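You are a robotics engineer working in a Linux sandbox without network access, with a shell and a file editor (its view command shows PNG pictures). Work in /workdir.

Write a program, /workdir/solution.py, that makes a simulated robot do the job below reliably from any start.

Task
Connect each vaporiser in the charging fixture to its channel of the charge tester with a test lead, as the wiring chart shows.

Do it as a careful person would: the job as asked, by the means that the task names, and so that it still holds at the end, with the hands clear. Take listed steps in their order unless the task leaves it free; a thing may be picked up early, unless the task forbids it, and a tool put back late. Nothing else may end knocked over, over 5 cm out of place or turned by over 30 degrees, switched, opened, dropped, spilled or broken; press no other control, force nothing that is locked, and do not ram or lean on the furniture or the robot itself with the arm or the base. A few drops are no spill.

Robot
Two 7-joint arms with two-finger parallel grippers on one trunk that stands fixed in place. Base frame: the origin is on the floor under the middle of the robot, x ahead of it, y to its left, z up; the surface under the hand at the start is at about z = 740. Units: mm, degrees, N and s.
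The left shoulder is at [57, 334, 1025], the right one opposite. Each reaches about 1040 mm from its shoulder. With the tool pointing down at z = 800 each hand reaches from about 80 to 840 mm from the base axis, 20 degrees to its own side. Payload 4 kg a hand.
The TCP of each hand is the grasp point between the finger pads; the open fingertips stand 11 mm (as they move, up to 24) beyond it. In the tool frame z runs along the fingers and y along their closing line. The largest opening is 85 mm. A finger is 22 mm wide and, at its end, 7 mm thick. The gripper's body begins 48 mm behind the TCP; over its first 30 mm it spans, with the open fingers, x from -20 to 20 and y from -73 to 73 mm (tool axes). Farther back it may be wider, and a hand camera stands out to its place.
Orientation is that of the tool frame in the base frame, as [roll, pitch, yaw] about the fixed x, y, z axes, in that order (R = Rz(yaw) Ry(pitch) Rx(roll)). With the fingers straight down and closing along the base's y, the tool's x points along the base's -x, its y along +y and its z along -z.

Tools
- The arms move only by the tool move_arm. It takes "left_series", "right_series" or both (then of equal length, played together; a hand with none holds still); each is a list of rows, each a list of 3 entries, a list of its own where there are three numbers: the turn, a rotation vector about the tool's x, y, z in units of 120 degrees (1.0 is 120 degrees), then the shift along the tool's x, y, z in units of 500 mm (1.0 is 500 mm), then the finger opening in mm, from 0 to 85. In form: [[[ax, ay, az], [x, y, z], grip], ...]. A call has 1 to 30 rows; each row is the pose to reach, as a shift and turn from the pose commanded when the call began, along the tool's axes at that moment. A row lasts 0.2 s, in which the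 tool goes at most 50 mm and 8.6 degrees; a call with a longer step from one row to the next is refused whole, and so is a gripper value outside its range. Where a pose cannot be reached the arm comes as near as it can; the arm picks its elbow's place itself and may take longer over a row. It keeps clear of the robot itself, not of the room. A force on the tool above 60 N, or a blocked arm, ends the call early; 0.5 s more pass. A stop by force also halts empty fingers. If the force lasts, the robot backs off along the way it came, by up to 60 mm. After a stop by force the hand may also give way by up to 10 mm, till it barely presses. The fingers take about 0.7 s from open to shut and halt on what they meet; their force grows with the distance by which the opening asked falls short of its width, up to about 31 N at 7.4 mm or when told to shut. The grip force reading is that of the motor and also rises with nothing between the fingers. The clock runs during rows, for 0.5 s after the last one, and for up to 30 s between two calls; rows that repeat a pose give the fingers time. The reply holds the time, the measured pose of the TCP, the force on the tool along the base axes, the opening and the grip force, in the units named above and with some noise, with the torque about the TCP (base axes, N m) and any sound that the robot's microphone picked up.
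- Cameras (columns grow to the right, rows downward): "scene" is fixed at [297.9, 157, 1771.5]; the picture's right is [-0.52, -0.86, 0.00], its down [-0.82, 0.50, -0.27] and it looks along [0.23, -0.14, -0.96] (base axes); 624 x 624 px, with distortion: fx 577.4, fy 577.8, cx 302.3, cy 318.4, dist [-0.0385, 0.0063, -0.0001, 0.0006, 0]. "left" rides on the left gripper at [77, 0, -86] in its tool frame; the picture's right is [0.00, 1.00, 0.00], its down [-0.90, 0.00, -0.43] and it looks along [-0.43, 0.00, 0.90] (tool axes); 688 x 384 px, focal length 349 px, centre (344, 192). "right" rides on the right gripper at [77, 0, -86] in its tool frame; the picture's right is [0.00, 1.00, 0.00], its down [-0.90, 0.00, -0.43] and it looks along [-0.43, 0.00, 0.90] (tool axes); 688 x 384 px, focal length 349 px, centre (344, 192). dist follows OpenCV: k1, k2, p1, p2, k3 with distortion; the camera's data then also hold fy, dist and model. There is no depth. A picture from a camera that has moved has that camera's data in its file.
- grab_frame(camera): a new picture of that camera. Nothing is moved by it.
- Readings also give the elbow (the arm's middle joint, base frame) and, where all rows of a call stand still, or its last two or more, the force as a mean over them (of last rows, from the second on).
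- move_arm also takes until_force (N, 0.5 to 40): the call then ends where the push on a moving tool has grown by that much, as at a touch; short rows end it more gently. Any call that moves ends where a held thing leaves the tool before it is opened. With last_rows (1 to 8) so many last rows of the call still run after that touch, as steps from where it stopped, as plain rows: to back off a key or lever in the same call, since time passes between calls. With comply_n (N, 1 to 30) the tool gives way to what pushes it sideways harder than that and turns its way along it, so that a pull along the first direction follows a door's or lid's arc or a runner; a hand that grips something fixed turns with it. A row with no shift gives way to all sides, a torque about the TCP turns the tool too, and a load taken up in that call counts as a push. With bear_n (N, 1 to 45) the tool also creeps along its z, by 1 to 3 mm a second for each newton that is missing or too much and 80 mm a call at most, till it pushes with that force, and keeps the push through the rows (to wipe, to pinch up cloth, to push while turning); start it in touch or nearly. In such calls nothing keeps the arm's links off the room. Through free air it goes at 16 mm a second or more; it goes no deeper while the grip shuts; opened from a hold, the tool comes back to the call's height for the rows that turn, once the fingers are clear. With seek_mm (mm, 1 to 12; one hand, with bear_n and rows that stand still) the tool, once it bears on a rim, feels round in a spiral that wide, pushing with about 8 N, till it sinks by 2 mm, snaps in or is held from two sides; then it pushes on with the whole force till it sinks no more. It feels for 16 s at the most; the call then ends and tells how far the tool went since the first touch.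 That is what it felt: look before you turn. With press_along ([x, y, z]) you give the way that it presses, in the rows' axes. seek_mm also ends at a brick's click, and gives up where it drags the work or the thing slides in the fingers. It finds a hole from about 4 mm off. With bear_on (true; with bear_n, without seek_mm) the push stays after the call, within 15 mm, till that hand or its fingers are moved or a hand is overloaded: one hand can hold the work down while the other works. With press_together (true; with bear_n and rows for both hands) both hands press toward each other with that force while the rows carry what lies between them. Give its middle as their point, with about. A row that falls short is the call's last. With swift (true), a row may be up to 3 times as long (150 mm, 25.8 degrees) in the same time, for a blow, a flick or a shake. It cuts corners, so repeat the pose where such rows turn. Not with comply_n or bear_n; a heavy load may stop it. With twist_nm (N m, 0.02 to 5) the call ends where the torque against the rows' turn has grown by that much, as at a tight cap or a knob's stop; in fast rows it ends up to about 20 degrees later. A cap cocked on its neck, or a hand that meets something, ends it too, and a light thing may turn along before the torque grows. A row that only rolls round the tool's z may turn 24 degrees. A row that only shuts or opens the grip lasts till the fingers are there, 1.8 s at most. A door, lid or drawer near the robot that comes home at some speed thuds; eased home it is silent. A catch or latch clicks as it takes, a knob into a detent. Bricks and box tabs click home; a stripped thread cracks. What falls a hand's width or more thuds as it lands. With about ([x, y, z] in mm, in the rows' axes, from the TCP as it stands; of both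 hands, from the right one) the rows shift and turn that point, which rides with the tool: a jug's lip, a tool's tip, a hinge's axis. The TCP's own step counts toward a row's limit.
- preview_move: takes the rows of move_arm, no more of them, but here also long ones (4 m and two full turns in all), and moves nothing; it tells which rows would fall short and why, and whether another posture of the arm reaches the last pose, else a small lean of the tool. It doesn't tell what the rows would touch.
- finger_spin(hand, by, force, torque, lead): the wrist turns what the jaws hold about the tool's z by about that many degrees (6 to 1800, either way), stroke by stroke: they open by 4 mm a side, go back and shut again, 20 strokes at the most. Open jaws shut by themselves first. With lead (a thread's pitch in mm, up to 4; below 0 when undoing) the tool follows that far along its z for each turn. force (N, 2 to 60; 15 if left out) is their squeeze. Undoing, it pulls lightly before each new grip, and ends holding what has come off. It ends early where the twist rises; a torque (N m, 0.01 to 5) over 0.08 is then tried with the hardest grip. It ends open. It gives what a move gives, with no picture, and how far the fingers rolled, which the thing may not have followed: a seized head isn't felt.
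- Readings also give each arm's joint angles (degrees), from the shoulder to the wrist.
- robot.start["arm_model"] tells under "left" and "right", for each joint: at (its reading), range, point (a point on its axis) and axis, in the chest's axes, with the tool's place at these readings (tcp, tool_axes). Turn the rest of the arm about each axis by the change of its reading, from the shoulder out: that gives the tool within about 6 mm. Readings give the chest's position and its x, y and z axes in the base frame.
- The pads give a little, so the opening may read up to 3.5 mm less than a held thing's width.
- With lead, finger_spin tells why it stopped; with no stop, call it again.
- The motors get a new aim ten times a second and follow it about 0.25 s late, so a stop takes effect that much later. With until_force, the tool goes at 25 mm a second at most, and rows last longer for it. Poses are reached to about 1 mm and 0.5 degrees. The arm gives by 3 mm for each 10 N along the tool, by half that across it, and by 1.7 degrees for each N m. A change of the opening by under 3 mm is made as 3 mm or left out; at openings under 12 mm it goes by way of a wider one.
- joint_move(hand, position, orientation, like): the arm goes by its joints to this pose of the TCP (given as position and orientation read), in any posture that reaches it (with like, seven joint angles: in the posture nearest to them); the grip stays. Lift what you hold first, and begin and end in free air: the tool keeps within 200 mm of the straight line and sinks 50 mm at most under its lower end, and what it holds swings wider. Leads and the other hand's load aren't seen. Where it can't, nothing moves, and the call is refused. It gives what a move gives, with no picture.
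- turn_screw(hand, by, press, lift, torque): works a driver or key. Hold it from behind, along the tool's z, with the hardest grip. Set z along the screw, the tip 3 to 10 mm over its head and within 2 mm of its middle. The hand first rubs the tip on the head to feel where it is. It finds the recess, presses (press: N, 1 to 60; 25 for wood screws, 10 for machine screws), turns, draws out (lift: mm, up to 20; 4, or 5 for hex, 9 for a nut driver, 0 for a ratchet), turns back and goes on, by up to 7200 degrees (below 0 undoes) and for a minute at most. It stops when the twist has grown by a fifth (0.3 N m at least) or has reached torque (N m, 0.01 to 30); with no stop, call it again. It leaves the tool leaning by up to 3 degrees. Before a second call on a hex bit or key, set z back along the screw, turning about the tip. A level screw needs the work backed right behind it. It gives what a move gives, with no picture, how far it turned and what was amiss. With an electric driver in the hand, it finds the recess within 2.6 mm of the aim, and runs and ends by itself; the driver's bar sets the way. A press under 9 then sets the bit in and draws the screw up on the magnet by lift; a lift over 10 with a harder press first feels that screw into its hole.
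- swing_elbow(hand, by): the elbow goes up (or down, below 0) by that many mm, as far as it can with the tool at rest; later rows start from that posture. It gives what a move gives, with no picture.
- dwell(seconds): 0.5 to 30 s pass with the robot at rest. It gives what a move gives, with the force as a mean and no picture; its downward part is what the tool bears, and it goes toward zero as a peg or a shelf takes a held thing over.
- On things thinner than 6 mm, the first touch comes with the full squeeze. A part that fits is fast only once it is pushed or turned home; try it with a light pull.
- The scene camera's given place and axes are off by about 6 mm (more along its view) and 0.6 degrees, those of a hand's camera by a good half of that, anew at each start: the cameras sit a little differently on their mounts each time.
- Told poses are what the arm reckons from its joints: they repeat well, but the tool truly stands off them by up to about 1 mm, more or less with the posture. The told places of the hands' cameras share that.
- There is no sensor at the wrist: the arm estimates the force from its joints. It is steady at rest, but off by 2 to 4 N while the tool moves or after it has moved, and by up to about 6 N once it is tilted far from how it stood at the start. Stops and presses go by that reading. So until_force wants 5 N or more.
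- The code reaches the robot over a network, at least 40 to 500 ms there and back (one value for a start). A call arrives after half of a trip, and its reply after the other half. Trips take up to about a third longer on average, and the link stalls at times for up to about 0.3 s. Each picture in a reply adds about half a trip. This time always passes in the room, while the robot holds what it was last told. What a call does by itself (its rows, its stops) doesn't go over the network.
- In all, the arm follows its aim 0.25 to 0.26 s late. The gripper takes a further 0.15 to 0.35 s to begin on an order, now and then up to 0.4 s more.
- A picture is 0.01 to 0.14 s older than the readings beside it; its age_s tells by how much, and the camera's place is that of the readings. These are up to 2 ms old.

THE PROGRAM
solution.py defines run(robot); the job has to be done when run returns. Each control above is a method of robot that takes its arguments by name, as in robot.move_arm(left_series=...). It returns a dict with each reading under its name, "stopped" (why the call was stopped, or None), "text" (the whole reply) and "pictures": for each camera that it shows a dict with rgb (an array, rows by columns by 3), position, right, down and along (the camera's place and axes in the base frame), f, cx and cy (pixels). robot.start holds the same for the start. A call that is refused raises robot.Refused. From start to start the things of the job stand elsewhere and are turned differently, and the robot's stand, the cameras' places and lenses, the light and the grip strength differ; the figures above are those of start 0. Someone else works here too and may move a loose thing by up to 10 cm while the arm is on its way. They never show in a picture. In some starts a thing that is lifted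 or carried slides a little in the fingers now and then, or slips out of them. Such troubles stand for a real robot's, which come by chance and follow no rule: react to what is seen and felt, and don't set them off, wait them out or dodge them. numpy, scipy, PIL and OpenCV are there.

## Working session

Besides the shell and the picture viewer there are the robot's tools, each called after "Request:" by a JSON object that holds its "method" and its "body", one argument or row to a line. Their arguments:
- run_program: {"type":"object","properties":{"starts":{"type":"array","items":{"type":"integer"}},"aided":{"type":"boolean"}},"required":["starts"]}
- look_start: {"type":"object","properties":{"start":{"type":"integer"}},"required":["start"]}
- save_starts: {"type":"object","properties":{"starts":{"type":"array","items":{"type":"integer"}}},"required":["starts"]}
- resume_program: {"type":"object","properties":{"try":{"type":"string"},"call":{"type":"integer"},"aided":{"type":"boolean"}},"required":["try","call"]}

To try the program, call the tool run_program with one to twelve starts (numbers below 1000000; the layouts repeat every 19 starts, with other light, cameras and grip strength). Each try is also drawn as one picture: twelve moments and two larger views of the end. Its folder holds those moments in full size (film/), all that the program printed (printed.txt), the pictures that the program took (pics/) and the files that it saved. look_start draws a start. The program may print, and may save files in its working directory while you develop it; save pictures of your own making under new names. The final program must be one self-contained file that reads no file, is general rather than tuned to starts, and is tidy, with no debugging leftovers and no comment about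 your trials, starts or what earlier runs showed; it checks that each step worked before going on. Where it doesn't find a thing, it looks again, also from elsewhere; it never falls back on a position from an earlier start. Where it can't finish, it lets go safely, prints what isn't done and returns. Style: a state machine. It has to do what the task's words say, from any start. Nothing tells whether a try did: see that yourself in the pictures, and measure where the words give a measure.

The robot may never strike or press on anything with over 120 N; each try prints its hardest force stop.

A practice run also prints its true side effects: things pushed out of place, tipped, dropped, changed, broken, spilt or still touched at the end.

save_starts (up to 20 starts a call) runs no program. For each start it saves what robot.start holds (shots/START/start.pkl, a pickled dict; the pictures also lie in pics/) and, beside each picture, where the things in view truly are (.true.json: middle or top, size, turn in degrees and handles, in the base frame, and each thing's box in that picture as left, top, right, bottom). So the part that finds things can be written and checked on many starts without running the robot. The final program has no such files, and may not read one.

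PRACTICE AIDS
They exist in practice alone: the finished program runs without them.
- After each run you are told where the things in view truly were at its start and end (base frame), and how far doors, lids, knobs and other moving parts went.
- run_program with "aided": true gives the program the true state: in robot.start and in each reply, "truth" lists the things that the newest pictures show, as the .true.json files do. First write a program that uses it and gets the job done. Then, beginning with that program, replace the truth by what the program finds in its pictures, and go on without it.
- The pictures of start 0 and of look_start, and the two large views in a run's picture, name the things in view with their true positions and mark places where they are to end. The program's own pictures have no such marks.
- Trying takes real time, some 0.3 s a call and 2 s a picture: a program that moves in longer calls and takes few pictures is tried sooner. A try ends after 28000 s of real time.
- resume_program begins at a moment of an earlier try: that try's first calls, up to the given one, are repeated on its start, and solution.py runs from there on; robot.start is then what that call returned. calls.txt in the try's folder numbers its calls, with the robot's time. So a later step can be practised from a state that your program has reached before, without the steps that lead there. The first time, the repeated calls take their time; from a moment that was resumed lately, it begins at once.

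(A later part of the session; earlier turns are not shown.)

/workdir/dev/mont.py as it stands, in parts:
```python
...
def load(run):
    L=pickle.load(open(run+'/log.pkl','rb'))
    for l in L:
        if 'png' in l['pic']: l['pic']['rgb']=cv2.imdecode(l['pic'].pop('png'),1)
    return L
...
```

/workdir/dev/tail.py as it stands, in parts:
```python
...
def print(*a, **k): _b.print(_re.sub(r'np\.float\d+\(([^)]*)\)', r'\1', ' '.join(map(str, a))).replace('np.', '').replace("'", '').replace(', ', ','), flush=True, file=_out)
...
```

```bash
cd /workdir && for s in 6 4; do echo "== $s"; cut -c1-260 runs/015_start$s/log.txt; done
```

```text
== 6
[15] 23s find_sockets -> read_wiring [([607.2,290.1,778.4],-0.1),([606.4,4.7,778.9],-0.0)]
    leads [([(401,360,0.99),(390,-99,0.98)],True_),([(562,375,0.98),(575,-84,0.97)],True_),([(329,322,0.98),(330,-136,0.97)],True_),([(512,301,0.98),(566,-153,0.96)],True_),([(475,313,0.92),(480,-145,0.97)],True_)]
[27] 38s choose -> pick (True_,[([513.0,299.5,765.0] y97 t0 r0,23.0,0),([566.2,-150.0,764.9] y-78 t0 r0,27.0,0)])
[39] 58s pick -> lift ([([513.1,300.2,765.0] y96 t0 r0,23.0,0.95),([566.7,-151.7,764.9] y-78 t0 r0,27.0,0.95)],[([-1.8,0.0,21.2],13.1,[-1.2,-1.2,1.0]),([-4.3,-0.0,20.4],17.3,[-1.1,1.6,1.2])])
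[41] 63s carry -> insert [([-0.4,0.1,0.8],0,90),13.1,([-0.1,-0.5,0.2],-1,90),17.3]
    leads [([(401,360,0.99),(390,-99,0.98)],True_),([(562,375,0.98),(575,-84,0.96)],True_),([(329,323,0.97),(330,-136,0.97)],True_),([(475,313,0.92),(481,-146,0.97)],True_)]
[64] 93s choose -> pick (True_,[([560.5,373.5,764.3] y90 t0 r-4,23.0,3)])
[71] 106s pick -> tow ([([560.9,373.3,764.3] y91 t0 r-4,23.0,0.9)],[([-1.6,-0.0,21.0],13.1,[-1.5,-2.6,2.9])])
    tow small stuck [576.0,-84.4,744.4] [[347.8,405.0,894.4],[521.0,33.5,744.4]]
    set_down small [532.0,371.0,743.9] 88 anchor [521.0,33.5,744.4]
[77] 124s tow -> clear_up 
    leads [([(400,360,0.99),(390,-99,0.98)],True_),([(329,323,0.98),(330,-136,0.97)],True_),([(530,371,0.98),(530,23,0.77)],True_),([(475,313,0.93),(480,-145,0.97)],True_)]
[87] 135s choose -> pick (True_,[([531.0,369.7,765.0] y89 t0 r0,23.0,0),([527.8,26.4,764.9] y-54 t0 r0,27.0,0)])
[98] 153s pick -> lift ([([531.4,369.4,765.0] y88 t0 r0,23.0,0.92),([527.7,25.7,764.9] y-53 t0 r0,27.0,0.9)],[([-2.3,-0.0,21.1],13.1,[-3.2,-2.3,0.7]),([-3.9,0.0,20.6],17.3,[-0.7,-0.6,0.8])])
   [100] move_arm stopped: None heard: pop
[100] 158s carry -> insert [([0.1,-0.1,0.7],1,89),13.1,([0.4,0.7,0.3],0,88),16.7]
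    SHORT {right: ([590.7,-78.7,799.5] y0 t-2 r-0,[607.1,-79.3,800.5] y-0 t0 r0,[13.3,55.6,-24.6,69.4,22.3,61.7,140.8])} ,1265.1]
right joints allow a turn about the tools z of: [360.0,-50.0]
chest position: [-0.8,-0.2,1025.0]
chest axes: [[1.0,0.0,0.0008],[0.0,1.0,0.0001],[-0.0008,-0.0001,1.0]]
heard: snap
    leads [([(401,360,0.99),(390,-99,0.98)],True_),([(329,323,0.98),(330,-136,0.97)],True_),([(560,55,0.96),(481,-146,0.97)],False_)]
[125] 190s choose -> pick (False_,[([558.9,56.2,765.0] y-10 t0 r0,23.0,0)])
[136] 209s pick -> tow ([([559.4,56.3,765.0] y-10 t0 r0,23.0,0.95)],[([-2.3,0.0,21.5],13.1,[-2.0,-1.9,-1.2])])
    tow small stuck [481.0,-146.0,744.4] [[301.4,347.3,894.4],[441.7,-37.9,744.4]]
    set_down small [497.0,226.0,743.9] 78 anchor [441.7,-37.9,744.4]
[143] 230s tow -> clear_up 
    leads [([(329,323,0.99),(330,-137,0.97)],True_),([(400,360,0.99),(390,-99,0.97)],True_),([(500,225,0.98),(480,-146,0.97)],False_)]
[153] 238s choose -> pick (False_,[([499.2,224.5,765.0] y39 t0 r0,23.0,0),([480.8,-142.3,764.9] y-90 t0 r0,27.0,0)])
[165] 256s pick -> lift ([([499.3,225.2,765.0] y40 t0 r0,23.0,0.92),([480.8,-141.8,764.9] y-90 t0 r0,27.0,0.96)],[([-2.2,0.0,21.5],13.1,[-2.6,-1.3,0.9]),([-3.5,0.0,20.1],16.7,[-1.1,-0.8,0.0])])
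    set_down small [502.0,230.0,743.9] 87 anchor [480.8,-145.8,744.4]
    set_down large [481.0,-149.0,744.4] -93 anchor [500.8,226.5,743.9]
[177] 276s lift -> clear_up []
    leads [([(400,360,0.99),(390,-99,0.98)],True_),([(329,322,0.98),(330,-136,0.98)],True_),([(507,232,0.98)],False),([(480,-157,0.96)],False)]
[187] 284s choose -> pick (False,[([505.7,230.8,765.0] y38 t0 r0,23.0,0)])
[198] 301s pick -> tow ([([505.6,231.1,765.0] y37 t0 r0,23.0,0.92)],[([-1.7,0.0,21.3],13.1,[-2.4,-1.6,-0.1])])
    tow small stuck [591.4,-210.7,743.9] [[292.5,145.5,893.9],[556.1,-168.5,743.9]]
    set_down small [509.0,238.0,743.9] 97 anchor [556.1,-168.5,743.9]
[204] 318s tow -> clear_up 
    leads [([(401,360,0.99),(390,-99,0.97)],True_),([(329,322,0.97),(330,-136,0.98)],True_),([(508,243,0.98)],False),([(481,-157,0.95)],False)]
[214] 327s choose -> pick (False,[([507.6,242.2,765.0] y64 t0 r0,23.0,0)])
[223] 342s pick -> tow ([([507.1,243.0,765.0] y65 t0 r0,23.0,0.87)],[([-1.7,0.0,21.2],13.1,[-1.6,-2.9,1.2])])
    tow small stuck [591.4,-198.2,743.9] [[290.3,231.8,893.9],[525.5,-104.0,743.9]]
    set_down small [511.0,247.0,743.9] 92 anchor [525.5,-104.0,743.9]
[229] 360s tow -> clear_up 
    leads [([(401,360,0.99),(390,-99,0.98)],True_),([(329,323,0.97),(330,-136,0.97)],True_),([(508,250,0.97),(480,-157,0.96)],True_)]
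[239] 370s choose -> pick (True_,[([507.6,249.2,765.0] y64 t0 r0,23.0,0),([479.2,-154.3,764.9] y-66 t0 r0,27.0,0)])
[251] 388s pick -> lift ([([507.7,249.9,765.0] y66 t0 r0,23.0,0.88),([479.3,-154.6,764.9] y-66 t0 r0,27.0,0.96)],[([-2.1,-0.0,20.4],13.1,[-1.1,-0.6,2.9]),([-3.3,0.0,21.0],16.7,[0.9,-0.7,-0.4])])
[253] 394s carry -> insert [([-1.3,-0.4,-0.0],0,90),13.1,([0.3,0.3,0.2],0,90),17.3]
    leads [([(401,360,0.99),(390,-100,0.98)],True_),([(329,323,0.98),(330,-136,0.98)],True_)]
[277] 426s choose -> pick (True_,[([401.0,358.3,765.0] y90 t0 r0,23.0,0),([390.4,-96.0,764.9] y-92 t0 r0,27.0,0)])
[287] 442s pick -> lift ([([400.6,358.1,765.0] y88 t0 r0,23.0,0.92),([390.3,-95.3,764.9] y-90 t0 r0,27.0,0.96)],[([-2.2,-0.0,21.1],13.1,[-1.9,-0.1,0.6]),([-3.9,0.0,20.8],16.7,[-0.4,0.3,1.6])])
[289] 447s carry -> insert [([-0.6,0.4,0.1],0,90),13.1,([1.2,-0.5,-0.4],-1,90),17.3]
    leads [([(329,323,0.98),(330,-136,0.98)],True_)]
[312] 477s choose -> pick (True_,[([329.7,321.1,765.0] y91 t0 r0,23.0,0),([330.2,-132.3,764.9] y-90 t0 r0,27.0,0)])
[322] 492s pick -> lift ([([329.2,321.1,765.0] y89 t0 r0,23.0,0.93),([330.6,-132.6,764.9] y-89 t0 r0,27.0,0.93)],[([-2.3,-0.0,21.1],13.1,[-1.2,-2.4,0.4]),([-4.2,-0.0,20.5],17.3,[-1.1,1.6,0.3])])
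[324] 497s carry -> insert [([-1.0,0.2,0.3],0,90),13.1,([2.3,-0.2,0.4],0,90),16.7]
[340] 520s clear_up -> inspect 
    DOUBT small [595.0,194.2,779.9]
    DOUBT small [595.0,194.2,779.9]
[355] 542s inspect -> clear_up 
[355] 542s clear_up -> unplug 
   [367] move_arm stopped: None heard: pop
[368] 562s unplug -> clear_up 
    set_down large [476.0,-71.0,744.4] -109 anchor [565.0,194.3,779.9]
    leads [([(477,266,0.79),(480,-73,0.91)],False_)]
[382] 581s choose -> pick (False_,[([478.2,264.4,768.1] y98 t0 r0,23.0,9),([479.2,-70.2,764.9] y-70 t0 r0,27.0,0)])
[395] 602s pick -> clear_up ([([478.8,264.1,768.1] y101 t0 r0,23.0,0.81),([479.4,-72.1,764.9] y-68 t0 r0,23.0,0.81)],[])
    leads [([(477,266,0.88),(480,-74,0.92)],False_)]
[404] 609s choose -> pick (False_,[([477.9,264.9,768.1] y100 t0 r0,23.0,9),([479.2,-70.3,764.9] y-68 t0 r0,27.0,0)])
[418] 629s pick -> clear_up ([([478.2,264.8,768.1] y100 t0 r0,23.0,0.8),([479.1,-71.8,764.9] y-68 t0 r0,21.0,0.81)],[])
real 893
== 4
[15] 18s find_sockets -> read_wiring [([605.1,139.2,778.4],0.1),([605.9,-144.9,779.0],0.1)]
    leads [([(391,211,1.0),(403,-245,0.94)],True_),([(432,244,0.99),(455,-212,0.83)],True_),([(571,203,0.99),(570,-252,0.91)],True_),([(341,219,0.98),(360,-237,0.96)],True_),([(584,128,0.74),(591,-326,0.92)],True_)]
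[27] 32s choose -> pick (True_,[([591.7,-322.7,765.0] y-86 t0 r0,27.0,0)])
[38] 49s pick -> tow ([([591.6,-323.4,765.0] y-88 t0 r0,27.0,0.92)],[([-3.6,-0.0,21.3],16.8,[0.0,-1.5,-0.8])])
    tow large stuck [584.3,128.9,744.0] [[291.8,-288.9,894.0],[527.0,47.0,744.0]]
    set_down large [562.0,-323.0,744.5] -85 anchor [527.0,47.0,744.0]
[44] 66s tow -> clear_up 
    leads [([(391,211,1.0),(403,-245,0.94)],True_),([(432,244,0.99),(453,-212,0.82)],True_),([(572,203,0.99),(570,-251,0.92)],True_),([(341,219,0.98),(360,-236,0.96)],True_),([(537,57,0.96),(566,-333,0.92)],True_)]
[54] 74s choose -> pick (True_,[([536.6,55.8,765.0] y48 t0 r0,23.0,0),([565.7,-329.6,765.0] y-72 t0 r0,27.0,0)])
[66] 92s pick -> lift ([([536.1,55.5,765.0] y50 t0 r0,23.0,0.92),([565.2,-329.7,765.0] y-72 t0 r0,27.0,0.88)],[([-2.0,-0.0,21.0],13.2,[0.9,0.5,0.4]),([-4.4,-0.0,20.4],17.3,[0.9,0.0,0.7])])
[68] 98s carry -> insert [([0.7,1.0,0.4],0,90),13.2,([1.5,0.2,0.0],0,90),16.8]
    leads [([(432,244,1.0),(453,-212,0.85)],True_),([(391,211,0.99),(403,-245,0.95)],True_),([(572,204,0.98),(570,-251,0.92)],True_),([(341,219,0.98),(360,-236,0.95)],True_)]
[92] 129s choose -> pick (True_,[([566.7,201.7,765.9] y94 t0 r-13,23.0,19),([564.5,-247.8,766.6] y-90 t0 r15,23.0,42)])
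   [102] move_arm stopped: stopped in row 1 (right hand): the held thing left the tool; the commanded pose is now the heard: None
[104] 148s pick -> clear_up ([([567.5,201.3,765.6] y92 t0 r-11,23.0,0.93),([564.0,-248.2,766.6] y-90 t0 r15,23.0,0.95)],[])
    leads [([(391,212,1.0),(402,-245,0.92)],True_),([(571,204,1.0),(597,-250,0.77)],True_),([(432,244,0.99),(453,-212,0.83)],True_),([(341,215,0.71),(359,-236,0.95)],True_)]
[113] 155s choose -> pick (True_,[([566.7,202.1,765.6] y92 t0 r-11,23.0,16)])
[122] 169s pick -> tow ([([567.2,201.2,765.6] y92 t0 r-11,23.0,0.94)],[([-1.7,-0.0,21.9],13.7,[0.1,0.7,-1.3])])
    tow small stuck [597.4,-250.3,744.5] [[327.4,217.3,894.5],[532.4,-137.8,744.5]]
    set_down small [529.0,203.0,744.0] 91 anchor [532.4,-137.8,744.5]
[128] 186s tow -> clear_up 
    leads [([(390,212,1.0),(403,-244,0.93)],True_),([(432,244,0.99),(453,-211,0.85)],True_),([(527,203,0.81),(544,-141,0.87)],True_),([(341,215,0.75),(360,-235,0.95)],True_)]
[138] 195s choose -> pick (True_,[([528.0,201.7,765.0] y92 t0 r0,23.0,0),([537.7,-131.2,766.6] y-58 t20 r0,27.0,17)])
[150] 212s pick -> lift ([([528.3,202.0,765.0] y90 t0 r0,23.0,0.93),([538.7,-134.0,766.1] y-56 t10 r0,27.0,0.88)],[([-1.7,-0.0,21.6],12.7,[0.7,-1.3,-0.2]),([-4.1,0.0,22.4],16.8,[-0.8,-0.9,3.7])])
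    SHORT {left: ([519.6,238.5,805.4] y90 t0 r-0,[520.1,238.8,806.6] y90 t0 r0,[23.3,39.3,18.4,101.2,-17.0,42.2,93.6]),right: ([530.6,-156.0,805.4] y-88 t9 r1,[520.1,-169.5,806.3] y-90 t10 r0,[35.3,43.7,16.7,91.6,-4.3,48.1,71.5])}  z of: [150.0,-310.0]
right joints allow a turn about the tools z of: [290.0,-150.0]
chest position: [0.7,0.2,1024.7]
chest axes: [[1.0,0.0,-0.0006],[0.0,1.0,-0.0003],[0.0006,0.0003,1.0]]
   [152] move_arm stopped: None heard: pop
    SHORT {left: ([533.7,91.0,852.5] y0 t0 r-0,[534.4,91.1,851.6] y0 t0 r0,[23.9,40.8,-4.5,84.7,3.5,54.6,150.5]),right: ([514.8,-240.8,853.0] y-1 t9 r-1,[526.1,-229.0,851.3] y0 t10 r0,[7.2,30.0,-8.6,107.8,14.0,35.1,153.4])} ols z of: [60.0,-360.0]
right joints allow a turn about the tools z of: [360.0,-70.0]
chest position: [0.0,-0.1,1024.7]
chest axes: [[1.0,0.0,0.0],[0.0,1.0,0.0],[0.0,0.0,1.0]]
heard: pop
[152] 219s carry -> clear_up [([1.5,0.0,1.1],0,89),13.2,([0.7,0.5,-1.5],0,89),18.0]
    set_down small [477.0,184.0,744.0] 96 anchor [522.3,-241.5,831.5]
    set_down large [488.0,-203.0,744.5] -104 anchor [563.2,91.1,780.0]
    leads [([(391,212,1.0),(403,-245,0.94)],True_),([(479,166,0.99),(529,-240,0.77)],False_),([(432,244,0.98),(451,-212,0.8)],True_),([(341,219,0.83),(360,-237,0.96)],True_)]
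[172] 246s choose -> pick (False_,[([479.7,164.8,765.0] y89 t0 r0,23.0,0),([526.5,-238.3,765.0] y-34 t0 r0,27.0,0)])
[184] 263s pick -> lift ([([479.6,164.1,765.0] y88 t0 r0,23.0,0.9),([523.5,-241.0,765.0] y-24 t0 r0,27.0,0.73)],[([-2.1,-0.0,21.5],12.7,[1.1,0.4,-0.9]),([-4.1,-0.0,20.8],17.3,[-0.6,0.3,0.5])])
    set_down small [480.0,169.0,744.0] 97 anchor [527.2,-242.6,744.5]
    set_down large [523.0,-256.0,744.5] -84 anchor [479.7,166.1,744.0]
[196] 282s lift -> clear_up []
    leads [([(390,212,1.0),(402,-245,0.95)],True_),([(432,244,0.99),(451,-212,0.8)],True_),([(479,171,0.98),(488,-213,0.79)],True_),([(342,219,0.98),(360,-237,0.96)],True_)]
[206] 289s choose -> pick (True_,[([479.6,169.4,765.0] y98 t0 r0,23.0,0),([489.7,-209.8,767.9] y-108 t0 r0,27.0,9)])
[218] 306s pick -> lift ([([480.1,169.3,765.0] y99 t0 r0,23.0,0.95),([490.3,-207.8,765.0] y-111 t0 r0,27.0,0.69)],[([-2.1,-0.0,20.5],12.7,[-0.9,-1.0,-0.2]),([-4.0,-0.0,21.8],16.3,[3.6,-1.4,9.3])])
[220] 312s carry -> insert [([1.3,0.5,0.7],1,89),13.2,([3.8,-0.0,0.4],0,90),16.8]
    push large 0 0 False plug-socket [-14.8,0.8,-3.6] tilt -2.6 [-1.1,0.1,0.6]
    push large 2 0 False plug-socket [-17.7,0.3,-1.5] tilt -2.1 [-1.1,-0.1,1.8]
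    push large -2 0 False plug-socket [-17.2,0.2,-3.4] tilt -2.0 [-2.3,0.1,0.9]
[242] 345s insert -> regrasp 
    set_down large [475.0,-167.0,744.5] -109 anchor [563.2,91.1,780.0]
[246] 354s regrasp -> pick 
[257] 366s pick -> carry ([([477.8,-167.1,767.9] y-125 t0 r0,27.0,0.73)],[([-4.7,0.0,24.0],16.8,[0.0,0.2,0.4])])
[259] 372s carry -> insert [([3.4,0.4,3.6],0,76),17.3]
    push large 0 0 False plug-socket [-22.3,-0.0,2.1] tilt -0.8 [-5.4,-0.1,3.3]
    push large 2 0 False plug-socket [-22.3,-0.1,2.8] tilt -1.9 [-4.4,0.4,2.5]
    push large -2 0 False plug-socket [-24.4,0.4,-1.1] tilt -2.0 [-3.3,-0.3,1.7]
    push large 0 1.8 False plug-socket [-24.2,2.4,-0.3] tilt -2.4 [-1.4,-0.4,0.6]
    push large 0 -1.8 False plug-socket [-22.3,-0.5,2.5] tilt -1.7 [-3.5,-0.1,3.4]
[286] 406s insert -> regrasp 
    set_down large [475.0,-167.0,744.5] -109 anchor [563.2,91.1,780.0]
[290] 415s regrasp -> pick 
[300] 427s pick -> carry ([([478.2,-167.2,767.9] y-120 t0 r0,27.0,0.73)],[([-4.0,-0.0,23.5],17.3,[-0.8,-0.6,1.4])])
[302] 432s carry -> insert [([3.1,-0.3,3.9],-1,72),17.3]
    SHORT {right: ([581.5,-228.8,805.5] y0 t-5 r-1,[612.1,-228.9,803.5] y0 t0 r0,[2.9,48.8,-14.2,80.1,12.2,57.4,160.5])} 376.0,-319.0,1302.8]
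right joints allow a turn about the tools z of: [360.0,-40.0]
chest position: [-0.8,0.1,1024.7]
chest axes: [[1.0,0.0,0.0009],[0.0,1.0,-0.0001],[-0.0009,0.0001,1.0]]
    push large 0 0 False plug-socket [-22.5,-0.2,2.7] tilt -4.8 [-31.0,2.0,13.2]
    push large 2 0 False plug-socket [-20.4,0.1,5.4] tilt -4.7 [-5.3,1.1,3.8]
    SHORT {right: ([581.6,-228.3,801.9] y0 t-5 r-1,[612.1,-228.9,801.5] y0 t0 r0,[3.1,49.6,-14.2,79.4,12.4,58.1,160.4])} 298.9]
right joints allow a turn about the tools z of: [360.0,-40.0]
chest position: [-0.9,0.1,1024.8]
chest axes: [[1.0,0.0,0.0009],[0.0,1.0,-0.0002],[-0.0009,0.0002,1.0]]
stops so far: 1
    push large -2 0 False plug-socket [-22.7,0.3,-0.9] tilt -5.4 [-31.9,3.0,9.7]
    push large 0 1.8 False plug-socket [-21.9,1.7,4.5] tilt -5.3 [-2.6,-0.6,1.4]
    SHORT {right: ([582.3,-230.0,805.7] y0 t-5 r-1,[612.1,-230.7,803.5] y0 t0 r0,[2.5,49.1,-14.7,79.7,12.5,57.9,160.3])}  1302.1]
right joints allow a turn about the tools z of: [360.0,-40.0]
chest position: [-0.9,0.2,1024.7]
chest axes: [[1.0,0.0,0.001],[0.0,1.0,-0.0002],[-0.001,0.0002,1.0]]
stops so far: 2
    push large 0 -1.8 False plug-socket [-21.8,-1.3,2.9] tilt -5.0 [-31.5,4.3,15.4]
    SHORT {right: ([548.0,-230.0,847.7] y-0 t3 r0,[530.0,-229.0,853.5] y0 t0 r0,[2.4,37.0,-14.2,95.3,12.3,46.1,157.8])} 11.9,-325.1,1362.0]
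right joints allow a turn about the tools z of: [360.0,-60.0]
chest position: [0.0,0.2,1024.7]
chest axes: [[1.0,0.0,0.0],[0.0,1.0,0.0],[0.0,0.0,1.0]]
stops so far: 2
[330] 474s insert -> regrasp 
    set_down large [475.0,-167.0,744.5] -109 anchor [563.2,91.1,780.0]
[334] 483s regrasp -> pick 
[344] 495s pick -> carry ([([479.9,-164.0,765.0] y-122 t0 r0,27.0,0.73)],[([-4.5,0.0,20.8],16.8,[-0.7,-0.1,1.9])])
[346] 500s carry -> insert [([3.7,0.5,4.6],-1,73),17.3]
    SHORT {right: ([580.4,-229.2,803.2] y1 t-5 r-1,[611.6,-228.9,800.8] y0 t0 r0,[2.7,49.0,-14.7,80.6,12.9,56.9,160.0])}  1302.0]
right joints allow a turn about the tools z of: [360.0,-40.0]
chest position: [-0.9,0.2,1024.9]
chest axes: [[1.0,0.0,0.001],[0.0,1.0,-0.0002],[-0.001,0.0002,1.0]]
stops so far: 2
    push large 0 0 False plug-socket [-22.8,-0.5,3.1] tilt -4.7 [-31.4,2.6,14.8]
    SHORT {right: ([582.2,-229.1,803.3] y0 t-5 r-0,[611.6,-228.9,802.8] y0 t0 r0,[2.4,49.0,-14.5,80.4,12.1,56.8,160.8])} 02.1]
right joints allow a turn about the tools z of: [360.0,-40.0]
chest position: [-0.9,-0.1,1024.8]
chest axes: [[1.0,0.0,0.0009],[0.0,1.0,-0.0001],[-0.0009,0.0001,1.0]]
stops so far: 2
    push large 2 0 False plug-socket [-21.0,-0.2,3.2] tilt -4.6 [-32.9,3.8,9.7]
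    SHORT {right: ([588.9,-229.0,794.7] y0 t-4 r-0,[611.6,-228.9,798.8] y0 t0 r0,[2.5,50.1,-14.6,80.0,13.0,55.6,159.9])} ht joints allow a turn about the tools z of: [360.0,-40.0]
chest position: [-1.0,0.1,1024.7]
chest axes: [[1.0,0.0,0.001],[0.0,1.0,-0.0002],[-0.001,0.0002,1.0]]
heard: snap
stops so far: 2
    push large -2 0 True plug-socket [-14.0,-0.2,-5.4] tilt -3.9 [-33.2,3.0,14.2]
    SHORT {right: ([572.1,-299.7,906.0] y-0 t1 r0,[545.6,-298.0,908.5] y0 t-1 r-0,[-8.6,36.0,-19.2,85.0,12.5,60.4,166.6])} 1.9,1366.2]
right joints allow a turn about the tools z of: [360.0,-40.0]
chest position: [-0.1,-0.1,1024.7]
chest axes: [[1.0,-0.0001,0.0],[0.0001,1.0,0.0],[0.0,0.0,1.0]]
stops so far: 2
    leads [([(391,212,1.0),(402,-245,0.94)],True_),([(432,244,0.99),(451,-212,0.85)],True_),([(342,219,0.91),(360,-236,0.96)],True_)]
[373] 535s choose -> pick (True_,[([432.7,242.5,765.0] y94 t0 r0,23.0,0),([451.0,-208.6,765.0] y-81 t0 r0,27.0,0)])
[385] 551s pick -> lift ([([432.9,242.7,765.0] y93 t0 r0,23.0,0.97),([450.8,-208.6,765.0] y-81 t0 r0,27.0,0.86)],[([-2.4,0.0,20.8],12.7,[1.6,-0.9,-0.3]),([-3.7,0.0,20.1],16.8,[-0.8,0.3,1.9])])
[387] 556s carry -> insert [([-0.6,0.3,-0.4],1,92),13.2,([1.8,0.3,0.8],-1,90),17.3]
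    leads [([(390,212,1.0),(403,-245,0.94)],True_),([(341,220,0.86),(360,-237,0.95)],True_)]
[410] 584s choose -> pick (True_,[([390.9,210.5,765.0] y92 t0 r0,23.0,0),([403.2,-241.8,765.0] y-88 t0 r0,27.0,0)])
[420] 600s pick -> lift ([([391.7,210.2,765.0] y91 t0 r0,23.0,0.96),([403.0,-242.0,765.0] y-88 t0 r0,27.0,0.88)],[([-2.1,0.0,20.8],12.7,[1.0,0.2,0.5]),([-4.1,-0.0,20.4],16.8,[0.1,0.5,1.8])])
[422] 605s carry -> insert [([0.4,0.4,0.2],0,93),13.2,([0.5,0.4,0.6],-1,90),17.3]
    leads [([(342,220,0.86),(360,-236,0.96)],True_)]
[447] 634s choose -> pick (True_,[([342.3,218.2,765.0] y92 t0 r0,23.0,0),([360.4,-232.5,765.0] y-88 t0 r0,27.0,0)])
[459] 649s pick -> lift ([([342.6,218.4,765.0] y92 t0 r0,23.0,0.96),([360.0,-233.5,765.0] y-86 t0 r0,27.0,0.87)],[([-1.4,0.0,20.7],12.7,[0.7,-0.1,0.0]),([-3.6,0.0,20.9],17.3,[0.3,-0.6,-0.1])])
[461] 654s carry -> insert [([0.1,0.2,0.1],1,90),13.2,([0.7,-0.9,0.8],0,90),16.8]
[475] 673s clear_up -> inspect 
    DOUBT small [593.3,43.2,780.0]
    DOUBT large [592.9,-144.9,780.0]
    DOUBT large [592.9,-186.9,780.0]
    DOUBT small [593.3,43.2,780.0]
    DOUBT large [592.9,-144.9,780.0]
[500] 709s inspect -> clear_up 
[500] 709s clear_up -> unplug 
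   [512] move_arm stopped: None heard: pop
[513] 728s unplug -> clear_up 
    set_down small [475.0,199.0,744.0] 104 anchor [562.9,-145.0,780.0]
    leads [([(473,195,0.99),(585,-210,0.69)],False_)]
[527] 746s choose -> pick (False_,[([473.3,193.7,765.0] y90 t0 r0,23.0,0)])
[538] 760s pick -> tow ([([473.2,195.4,765.0] y88 t0 r0,23.0,0.85)],[([-1.9,0.0,21.6],13.2,[0.9,-1.0,0.1])])
    tow small stuck [585.8,-210.5,744.5] [[363.9,265.3,894.5],[537.2,-106.3,744.5]]
    set_down small [473.0,201.0,744.0] 102 anchor [537.2,-106.3,744.5]
[544] 776s tow -> clear_up 
    leads [([(473,200,0.97),(537,-109,0.79)],False_)]
[554] 784s choose -> pick (False_,[([473.6,198.4,765.0] y106 t0 r0,23.0,0),([533.9,-107.9,767.9] y-28 t0 r0,27.0,9)])
[568] 805s pick -> clear_up ([([473.6,197.3,765.0] y102 t0 r0,23.0,0.72),([532.9,-109.0,767.9] y-28 t0 r0,27.0,0.74)],[])
real 1316
```

```bash
cd /workdir && cat dev/mont.py; ls runs/015_start6 runs/015_start6/film; sed -n 76,104p runs/015_start6/calls.txt | cut -c1-200; python3 - <<'E'
import pickle
for r in ('015_start6','015_start4'):
    L=pickle.load(open(f'runs/{r}/log.pkl','rb'))
    print(r,[(i,l['call'],l['tag'][:6],l['cam'][0]) for i,l in enumerate(L) if l['tag']!='survey' or L[i-1]['tag']!='survey'])
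E
```

```text
import sys,pickle,numpy as np,cv2
def load(run):
    L=pickle.load(open(run+'/log.pkl','rb'))
    for l in L:
        if 'png' in l['pic']: l['pic']['rgb']=cv2.imdecode(l['pic'].pop('png'),1)
    return L
def mont(ims,cols,out='/workdir/v/a.png',scale=1):
    ims=[cv2.resize(i,None,fx=scale,fy=scale,interpolation=cv2.INTER_CUBIC if scale>1 else cv2.INTER_AREA) if scale!=1 else i for i in ims]
    ims=[np.dstack([i]*3) if i.ndim==2 else i for i in ims]
    h=max(i.shape[0] for i in ims);w=max(i.shape[1] for i in ims)
    rows=-(-len(ims)//cols)
    W=np.zeros((h*rows,w*cols,3),np.uint8)
    for k,i in enumerate(ims):
        W[(k//cols)*h:(k//cols)*h+i.shape[0],(k%cols)*w:(k%cols)*w+i.shape[1]]=i
    cv2.imwrite(out,W[...,::-1])
if __name__=='__main__':
    L=load(sys.argv[1])
    idx=eval(sys.argv[2]); cols=int(sys.argv[3]); sc=float(sys.argv[4]) if len(sys.argv)>4 else 1
    ims=[]
    for i in idx:
        im=L[i]['pic']['rgb']
        im=np.ascontiguousarray(im[::-1,::-1] if L[i]['cam']!='scene' else im)
        cv2.putText(im,f"{i} {L[i]['cam']} {L[i]['tag']} c{L[i].get('call','')}",(3,im.shape[0]-6),0,0.45,(255,255,0),1)
        ims.append(im)
    mont(ims,cols,scale=sc)
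runs/015_start6:
calls.txt
film
film.png
log.pkl
log.txt
pics
printed.txt
solution.py

runs/015_start6/film:
00_0s.png
01_29s.png
02_55s.png
03_93s.png
04_116s.png
05_149s.png
06_188s.png
07_244s.png
08_306s.png
09_424s.png
10_524s.png
11_629s.png
76 123.0 s move_arm
77 124.1 s move_arm
78 126.0 s move_arm
79 129.0 s move_arm
80 129.2 s grab_frame
81 129.6 s grab_frame
82 132.0 s move_arm
83 132.3 s grab_frame
84 132.6 s grab_frame
85 135.1 s move_arm
86 135.3 s grab_frame
87 135.7 s grab_frame
88 141.4 s move_arm
89 141.6 s grab_frame
90 142.1 s grab_frame
91 143.6 s move_arm
92 144.7 s move_arm
93 145.7 s move_arm
94 146.6 s move_arm
95 149.2 s move_arm
96 150.1 s move_arm
97 151.1 s move_arm
98 152.6 s move_arm
99 154.8 s move_arm
100 158.5 s move_arm
101 158.8 s grab_frame
102 159.2 s grab_frame
103 160.6 s move_arm
104 161.5 s move_arm
015_start6 [(0, 4, 'find_b', 'l'), (1, 7, 'calibr', 'l'), (2, 8, 'calibr', 'r'), (3, 10, 'calibr', 'l'), (4, 11, 'calibr', 'r'), (5, 14, 'find_s', 'l'), (6, 15, 'find_s', 'r'), (7, 17, 'read_w', 'r'), (8, 20, 'survey', 'l'), (14, 29, 'pick', 'l'), (15, 30, 'pick', 'r'), (16, 42, 'dbg_ca', 'l'), (17, 43, 'dbg_ca', 'r'), (18, 57, 'survey', 'l'), (24, 66, 'pick', 'l'), (25, 80, 'survey', 'l'), (31, 89, 'pick', 'l'), (32, 90, 'pick', 'r'), (33, 101, 'dbg_ca', 'l'), (34, 102, 'dbg_ca', 'r'), (35, 118, 'survey', 'l'), (41, 127, 'pick', 'l'), (42, 146, 'survey', 'l'), (48, 155, 'pick', 'l'), (49, 156, 'pick', 'r'), (50, 180, 'survey', 'l'), (56, 189, 'pick', 'l'), (57, 207, 'survey', 'l'), (63, 216, 'pick', 'l'), (64, 232, 'survey', 'l'), (70, 241, 'pick', 'l'), (71, 242, 'pick', 'r'), (72, 254, 'dbg_ca', 'l'), (73, 255, 'dbg_ca', 'r'), (74, 270, 'survey', 'l'), (80, 279, 'pick', 'l'), (81, 280, 'pick', 'r'), (82, 290, 'dbg_ca', 'l'), (83, 291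, 'dbg_ca', 'r'), (84, 305, 'survey', 'l'), (90, 314, 'pick', 'l'), (91, 315, 'pick', 'r'), (92, 325, 'dbg_ca', 'l'), (93, 326, 'dbg_ca', 'r'), (94, 342, 'inspec', 'l'), (95, 343, 'inspec', 'r'), (96, 345, 'inspec', 'l'), (97, 346, 'inspec', 'r'), (98, 375, 'survey', 'l'), (104, 384, 'pick', 'l'), (105, 385, 'pick', 'r'), (106, 397, 'survey', 'l'), (112, 406, 'pick', 'l'), (113, 407, 'pick', 'r')]
015_start4 [(0, 4, 'find_b', 'l'), (1, 7, 'calibr', 'l'), (2, 8, 'calibr', 'r'), (3, 10, 'calibr', 'l'), (4, 11, 'calibr', 'r'), (5, 14, 'find_s', 'l'), (6, 15, 'find_s', 'r'), (7, 17, 'read_w', 'r'), (8, 20, 'survey', 'l'), (14, 29, 'pick', 'r'), (15, 47, 'survey', 'l'), (21, 56, 'pick', 'l'), (22, 57, 'pick', 'r'), (23, 69, 'dbg_ca', 'l'), (24, 70, 'dbg_ca', 'r'), (25, 85, 'survey', 'l'), (31, 94, 'pick', 'l'), (32, 95, 'pick', 'r'), (33, 106, 'survey', 'l'), (39, 115, 'pick', 'l'), (40, 131, 'survey', 'l'), (46, 140, 'pick', 'l'), (47, 141, 'pick', 'r'), (48, 153, 'dbg_ca', 'l'), (49, 154, 'dbg_ca', 'r'), (50, 165, 'survey', 'l'), (56, 174, 'pick', 'l'), (57, 175, 'pick', 'r'), (58, 199, 'survey', 'l'), (64, 208, 'pick', 'l'), (65, 209, 'pick', 'r'), (66, 221, 'dbg_ca', 'l'), (67, 222, 'dbg_ca', 'r'), (68, 248, 'pick', 'r'), (69, 260, 'dbg_ca', 'r'), (70, 292, 'pick', 'r'), (71, 303, 'dbg_ca', 'r'), (72, 336, 'pick', 'r'), (73, 347, 'dbg_ca', 'r'), (74, 366, 'survey', 'l'), (80, 375, 'pick', 'l'), (81, 376, 'pick', 'r'), (82, 388, 'dbg_ca', 'l'), (83, 389, 'dbg_ca', 'r'), (84, 403, 'survey', 'l'), (90, 412, 'pick', 'l'), (91, 413, 'pick', 'r'), (92, 423, 'dbg_ca', 'l'), (93, 424, 'dbg_ca', 'r'), (94, 440, 'survey', 'l'), (100, 449, 'pick', 'l'), (101, 450, 'pick', 'r'), (102, 462, 'dbg_ca', 'l'), (103, 463, 'dbg_ca', 'r'), (104, 477, 'inspec', 'l'), (105, 478, 'inspec', 'r'),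 (106, 480, 'inspec', 'l'), (107, 481, 'inspec', 'r'), (108, 520, 'survey', 'l'), (114, 529, 'pick', 'l'), (115, 547, 'survey', 'l'), (121, 556, 'pick', 'l'), (122, 557, 'pick', 'r')]
```

```bash
cd /workdir && python3 dev/mont.py runs/015_start6 "[25,27,31,32,33,34,35,37]" 2 1
```

```text
(no output)
```

View /workdir/v/a.png

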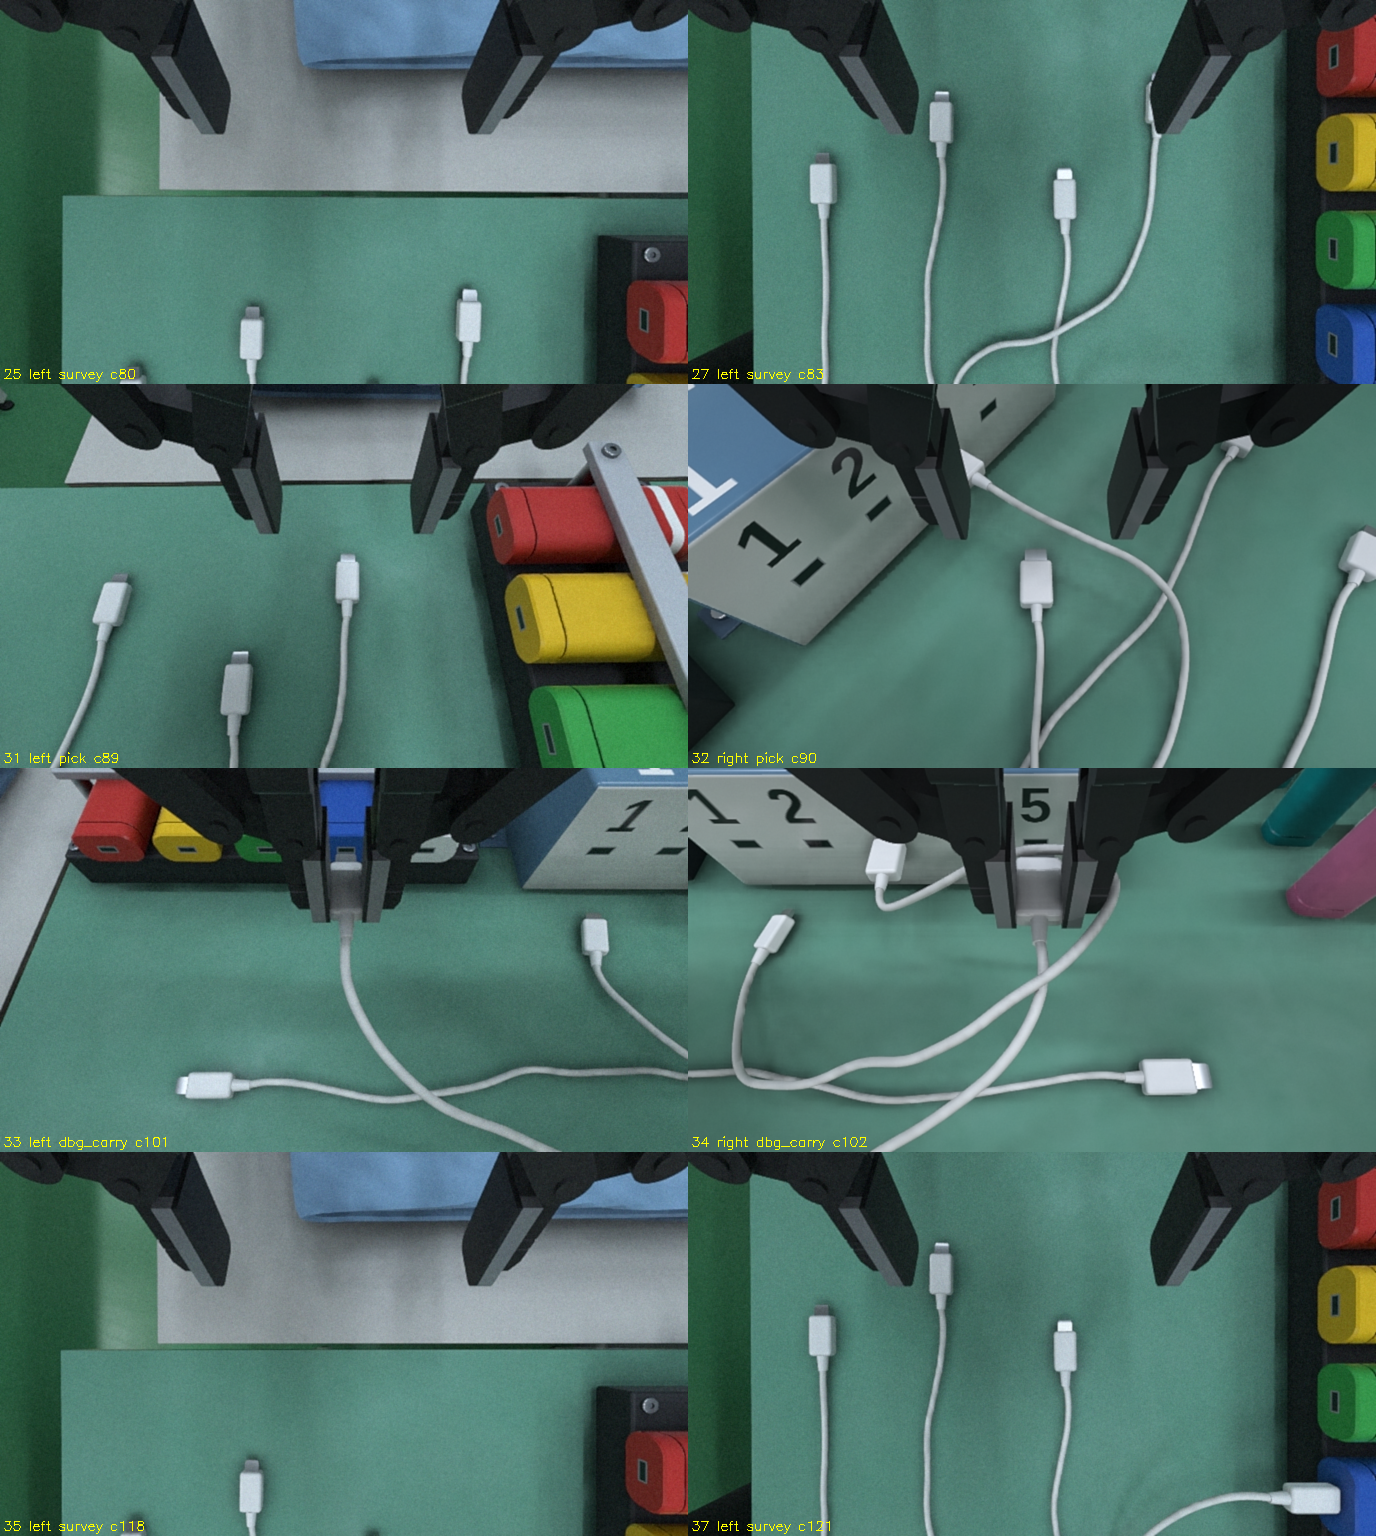

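```bash
cd /workdir && python3 dev/mont.py runs/015_start4 "[47,49,65,67,68,69,70,71]" 2 1; for s in 7 14 18 16; do echo "== $s"; grep -v "leads \[" runs/015_start$s/log.txt | grep -v "pick -> lift" | cut -c1-200; done
```

```text
== 7
[15] 18s find_sockets -> read_wiring [([656.6,240.5,778.7],0.0),([656.7,-45.1,778.2],-0.0)]
[27] 30s choose -> pick (True_,[([616.3,-240.1,765.9] y-92 t10 r0,27.0,9)])
[37] 45s pick -> tow ([([617.3,-240.9,765.9] y-94 t10 r0,27.0,0.94)],[([-3.6,-0.0,22.6],17.2,[1.0,0.4,0.4])])
    tow large stuck [647.7,208.6,743.7] [[377.7,-259.1,893.7],[582.7,96.0,743.7]]
    set_down large [587.0,-195.0,744.2] -89 anchor [582.7,96.0,743.7]
[43] 64s tow -> clear_up 
[53] 71s choose -> pick (False_,[([588.7,109.3,764.8] y54 t0 r0,23.0,0),([590.1,-208.7,764.7] y-40 t0 r0,27.0,0)])
[70] 98s carry -> insert [([-0.6,-0.5,0.7],1,91),13.3,([1.0,-0.0,1.0],-1,86),17.2]
[95] 129s choose -> pick (True_,[([626.7,273.2,766.9] y94 t0 r-13,23.0,35)])
[104] 143s pick -> tow ([([626.9,273.0,765.9] y93 t0 r-15,23.0,0.91)],[([-2.2,0.0,24.4],13.7,[-0.8,-2.1,1.7])])
    tow small stuck [652.2,-181.5,744.2] [[351.0,248.6,894.2],[586.2,-87.3,744.2]]
    set_down small [581.0,266.0,743.7] 91 anchor [586.2,-87.3,744.2]
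[110] 161s tow -> clear_up 
[120] 169s choose -> pick (False_,[([583.8,268.2,764.8] y104 t0 r0,23.0,0),([588.8,-87.6,764.7] y-50 t0 r0,27.0,0)])
[137] 194s carry -> insert [([-1.4,-0.4,1.6],0,83),13.3,([0.9,-0.3,0.4],0,90),17.6]
[162] 224s choose -> pick (True_,[([445.3,215.0,764.8] y106 t0 r0,23.0,0),([558.2,-222.9,764.7] y-78 t0 r0,27.0,0)])
[176] 244s carry -> insert [([-0.5,-0.6,0.7],1,90),13.3,([0.4,-0.2,0.8],-1,90),17.2]
[201] 274s choose -> pick (True_,[([556.8,314.5,764.8] y84 t0 r0,23.0,0),([509.9,-129.5,764.7] y-84 t0 r0,27.0,0)])
[215] 295s carry -> insert [([-0.0,0.1,0.3],0,90),13.3,([1.1,0.5,0.4],0,90),17.2]
[240] 325s choose -> pick (True_,[([520.6,238.5,764.8] y88 t0 r0,23.0,0),([445.7,-206.5,764.7] y-95 t0 r0,27.0,0)])
[252] 342s carry -> insert [([-0.5,-0.6,-0.2],1,90),13.3,([0.8,-0.1,1.0],0,91),17.2]
[268] 362s clear_up -> inspect 
    DOUBT small [644.6,144.5,779.7]
    DOUBT small [644.6,144.5,779.7]
[283] 383s inspect -> finish 
[284] 385s finish -> None 
real 613
== 14
[15] 18s find_sockets -> read_wiring [([657.6,190.0,778.8],-0.0),([656.5,-94.9,778.6],-0.1)]
[27] 32s choose -> pick (True_,[([609.9,212.4,766.0] y82 t0 r-8,23.0,13),([559.6,-238.5,765.0] y-97 t0 r0,27.0,0)])
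[41] 54s carry -> insert [([-0.6,0.7,-0.1],1,90),13.5,([1.7,-0.2,0.4],-1,90),17.2]
[65] 81s choose -> pick (True_,[([623.7,293.0,765.9] y88 t0 r-13,17.0,25),([615.5,-160.5,766.6] y-90 t0 r15,21.0,44)])
[77] 98s pick -> clear_up ([([624.4,292.7,765.9] y88 t0 r-13,17.0,0.92),([614.6,-160.5,767.2] y-90 t0 r15,27.0,0.96)],[])
[86] 104s choose -> pick (True_,[([622.2,293.3,766.2] y87 t0 r-15,23.0,23)])
[93] 116s pick -> tow ([([623.9,292.9,765.9] y88 t0 r-13,17.0,0.93)],[([-2.1,-0.0,23.4],13.5,[-2.1,0.1,1.0])])
    tow small stuck [629.2,-164.3,744.5] [[374.2,277.4,894.5],[579.2,-77.7,744.5]]
    set_down small [582.0,247.0,744.0] 90 anchor [579.2,-77.7,744.5]
[99] 132s tow -> clear_up 
[109] 140s choose -> pick (False_,[([583.3,251.1,765.0] y84 t0 r0,23.0,0),([584.2,-81.2,764.5] y-59 t0 r4,27.0,4)])
[126] 165s carry -> insert [([0.4,0.3,-0.1],1,90),13.3,([1.4,-0.3,0.2],0,90),17.7]
[151] 193s choose -> pick (True_,[([551.0,265.0,765.0] y86 t0 r0,23.0,0),([516.9,-186.7,765.0] y-95 t0 r0,27.0,0)])
[165] 212s carry -> insert [([-0.4,0.1,0.1],0,89),13.3,([0.7,-0.2,0.2],-1,90),17.2]
[190] 240s choose -> pick (True_,[([389.9,179.6,765.0] y101 t0 r0,23.0,0),([472.1,-263.6,765.0] y-81 t0 r0,27.0,0)])
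[204] 260s carry -> insert [([-0.7,0.6,-0.3],1,90),13.3,([1.4,0.4,0.1],-1,90),17.2]
[227] 288s choose -> pick (True_,[([461.9,269.4,765.0] y81 t0 r0,23.0,0),([387.9,-176.1,765.0] y-100 t0 r0,27.0,0)])
[241] 307s carry -> insert [([-1.5,0.2,0.5],0,90),13.3,([1.1,-0.6,-0.1],0,90),16.9]
[257] 328s clear_up -> inspect 
    DOUBT small [645.6,94.0,780.0]
    DOUBT large [643.5,-94.9,780.0]
    DOUBT large [643.5,-136.9,780.0]
    DOUBT large [643.4,-178.9,780.0]
    DOUBT small [645.6,94.0,780.0]
    DOUBT large [643.5,-136.9,780.0]
    DOUBT large [643.4,-178.9,780.0]
[300] 387s inspect -> finish 
[301] 389s finish -> None 
real 609
== 18
[15] 18s find_sockets -> read_wiring [([656.5,140.4,778.5],0.1),([656.5,-144.9,778.4],-0.2)]
[27] 33s choose -> pick (True_,[([551.4,156.0,764.7] y94 t0 r0,23.0,0),([588.4,-289.5,764.7] y-92 t0 r0,27.0,0)])
[41] 53s carry -> insert [([-0.2,0.5,0.5],1,92),13.2,([1.8,0.4,-0.4],-1,90),17.2]
[62] 80s choose -> pick (False,[([537.9,-343.7,764.7] y-98 t0 r0,27.0,0)])
[72] 94s pick -> tow ([([538.0,-343.0,764.7] y-98 t0 r0,27.0,0.93)],[([-4.2,-0.0,20.3],16.7,[-0.1,0.5,1.6])])
    tow large stuck [641.5,96.0,744.2] [[349.0,-321.8,894.2],[584.1,14.1,744.2]]
    set_down large [537.0,-347.0,744.2] -97 anchor [584.1,14.1,744.2]
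[78] 109s tow -> clear_up 
[88] 116s choose -> pick (True_,[([577.6,28.8,764.7] y42 t0 r0,23.0,0),([538.2,-347.7,764.7] y-114 t0 r0,27.0,0)])
[102] 138s carry -> insert [([0.3,0.1,-0.4],0,90),13.2,([1.5,-0.3,-0.4],-1,95),17.2]
[125] 165s choose -> pick (True_,[([601.8,-194.7,765.1] y-91 t0 r8,27.0,12)])
[134] 178s pick -> tow ([([602.3,-195.0,765.1] y-92 t0 r8,23.0,0.84)],[([-3.9,0.0,21.9],17.6,[-1.2,-0.2,4.5])])
    tow large stuck [629.0,259.5,743.7] [[345.1,-146.0,893.7],[580.3,189.9,743.7]]
   [135] move_arm stopped: stopped in row 4 (right hand): the held thing left the tool; the commanded pose is now the heard: None
[137] 191s tow -> clear_up 
[148] 200s choose -> pick (True_,[([596.1,-194.4,769.0] y-94 t0 r4,27.0,18)])
[157] 213s pick -> tow ([([594.8,-194.4,765.1] y-95 t0 r8,27.0,0.9)],[([-4.3,0.0,21.8],17.6,[-1.1,1.7,4.3])])
    tow large stuck [629.3,258.8,743.7] [[345.4,-146.7,893.7],[580.5,189.2,743.7]]
    set_down large [581.0,-232.0,744.2] -90 anchor [580.5,189.2,743.7]
[163] 229s tow -> clear_up 
[173] 236s choose -> pick (True_,[([600.2,171.7,764.7] y68 t0 r0,23.0,0),([575.0,-234.2,765.1] y-73 t0 r8,23.0,16)])
[187] 256s carry -> insert [([0.6,0.2,0.8],1,90),13.2,([3.8,-0.2,4.3],1,72),17.6]
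    push large 0 0 False plug-socket [-24.3,1.1,1.3] tilt -1.0 [-4.1,1.0,1.9]
    push large 2 0 False plug-socket [-23.0,0.1,3.8] tilt -1.5 [-4.3,-0.8,1.8]
    push large -2 0 False plug-socket [-23.8,0.8,1.0] tilt -1.7 [-0.8,-0.6,4.0]
[211] 287s insert -> regrasp 
    set_down large [527.0,-205.0,744.2] -104 anchor [614.5,140.3,779.7]
[215] 295s regrasp -> pick 
[218] 298s pick -> clear_up ([([528.0,-201.1,764.7] y-104 t0 r0,27.0,0.0)],[])
[218] 298s clear_up -> unplug 
   [229] move_arm stopped: None heard: pop
[230] 314s unplug -> clear_up 
    set_down small [526.0,200.0,743.7] 103 anchor [613.4,-186.8,779.7]
[244] 330s choose -> pick (True_,[([526.0,197.8,764.7] y102 t0 r0,23.0,0),([517.8,-232.6,764.7] y-64 t0 r0,27.0,0)])
[258] 352s carry -> insert [([-1.0,0.1,1.1],0,86),12.8,([0.6,0.1,2.2],-1,85),17.2]
[283] 381s choose -> pick (True_,[([480.1,161.8,764.7] y87 t0 r0,23.0,0),([453.2,-289.7,764.7] y-94 t0 r0,27.0,0)])
[297] 401s carry -> insert [([-0.6,-0.3,0.2],0,90),13.2,([1.1,-0.2,0.9],-1,90),17.2]
[320] 430s choose -> pick (True_,[([422.0,252.8,765.9] y88 t10 r0,23.0,9),([416.9,-194.8,764.7] y-91 t0 r0,27.0,0)])
[334] 451s carry -> insert [([-0.0,-0.2,0.3],1,90),13.2,([1.4,-0.3,0.5],0,90),17.2]
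[348] 470s clear_up -> inspect 
    DOUBT small [644.7,44.3,779.7]
    DOUBT small [644.7,44.3,779.7]
[364] 493s inspect -> finish 
[365] 495s finish -> None 
real 725
== 16
[15] 17s find_sockets -> read_wiring [([656.1,189.6,779.3],-0.1),([656.5,-94.6,778.7],0.1)]
[27] 30s choose -> pick (True_,[([541.9,209.1,765.3] y96 t0 r0,23.0,0),([592.0,-240.3,765.3] y-80 t0 r0,27.0,0)])
[41] 50s carry -> insert [([1.1,0.5,-1.4],1,95),13.3,([0.9,0.1,-0.0],-1,90),17.1]
[66] 80s choose -> pick (True_,[([475.9,174.0,765.3] y93 t0 r0,23.0,0),([515.8,-275.8,765.3] y-84 t0 r0,27.0,0)])
[80] 99s carry -> insert [([0.8,1.0,-0.3],0,92),13.3,([1.1,-0.4,-0.0],-1,90),17.1]
[105] 130s choose -> pick (True_,[([517.4,135.5,765.3] y92 t0 r0,23.0,0),([408.5,-294.4,765.3] y-109 t0 r0,27.0,0)])
[119] 150s carry -> insert [([0.6,0.4,0.3],1,90),13.3,([1.1,-0.9,-0.8],0,93),17.1]
[143] 180s choose -> pick (True_,[([390.4,235.4,765.3] y82 t0 r0,23.0,0),([394.3,-208.8,768.2] y-102 t0 r0,27.0,9)])
[157] 199s carry -> insert [([-0.4,0.7,-0.4],0,90),13.3,([0.6,-0.7,-0.7],-1,90),17.1]
[180] 227s choose -> pick (True_,[([433.3,214.6,765.3] y82 t0 r0,23.0,0),([372.3,-233.6,765.3] y-104 t0 r0,27.0,0)])
[194] 246s carry -> insert [([-0.8,0.5,-0.4],0,90),13.3,([1.0,-0.8,0.4],-1,90),17.1]
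[210] 267s clear_up -> inspect 
    DOUBT small [644.3,285.6,780.3]
[216] 272s inspect -> finish 
[217] 275s finish -> None 
real 402
```

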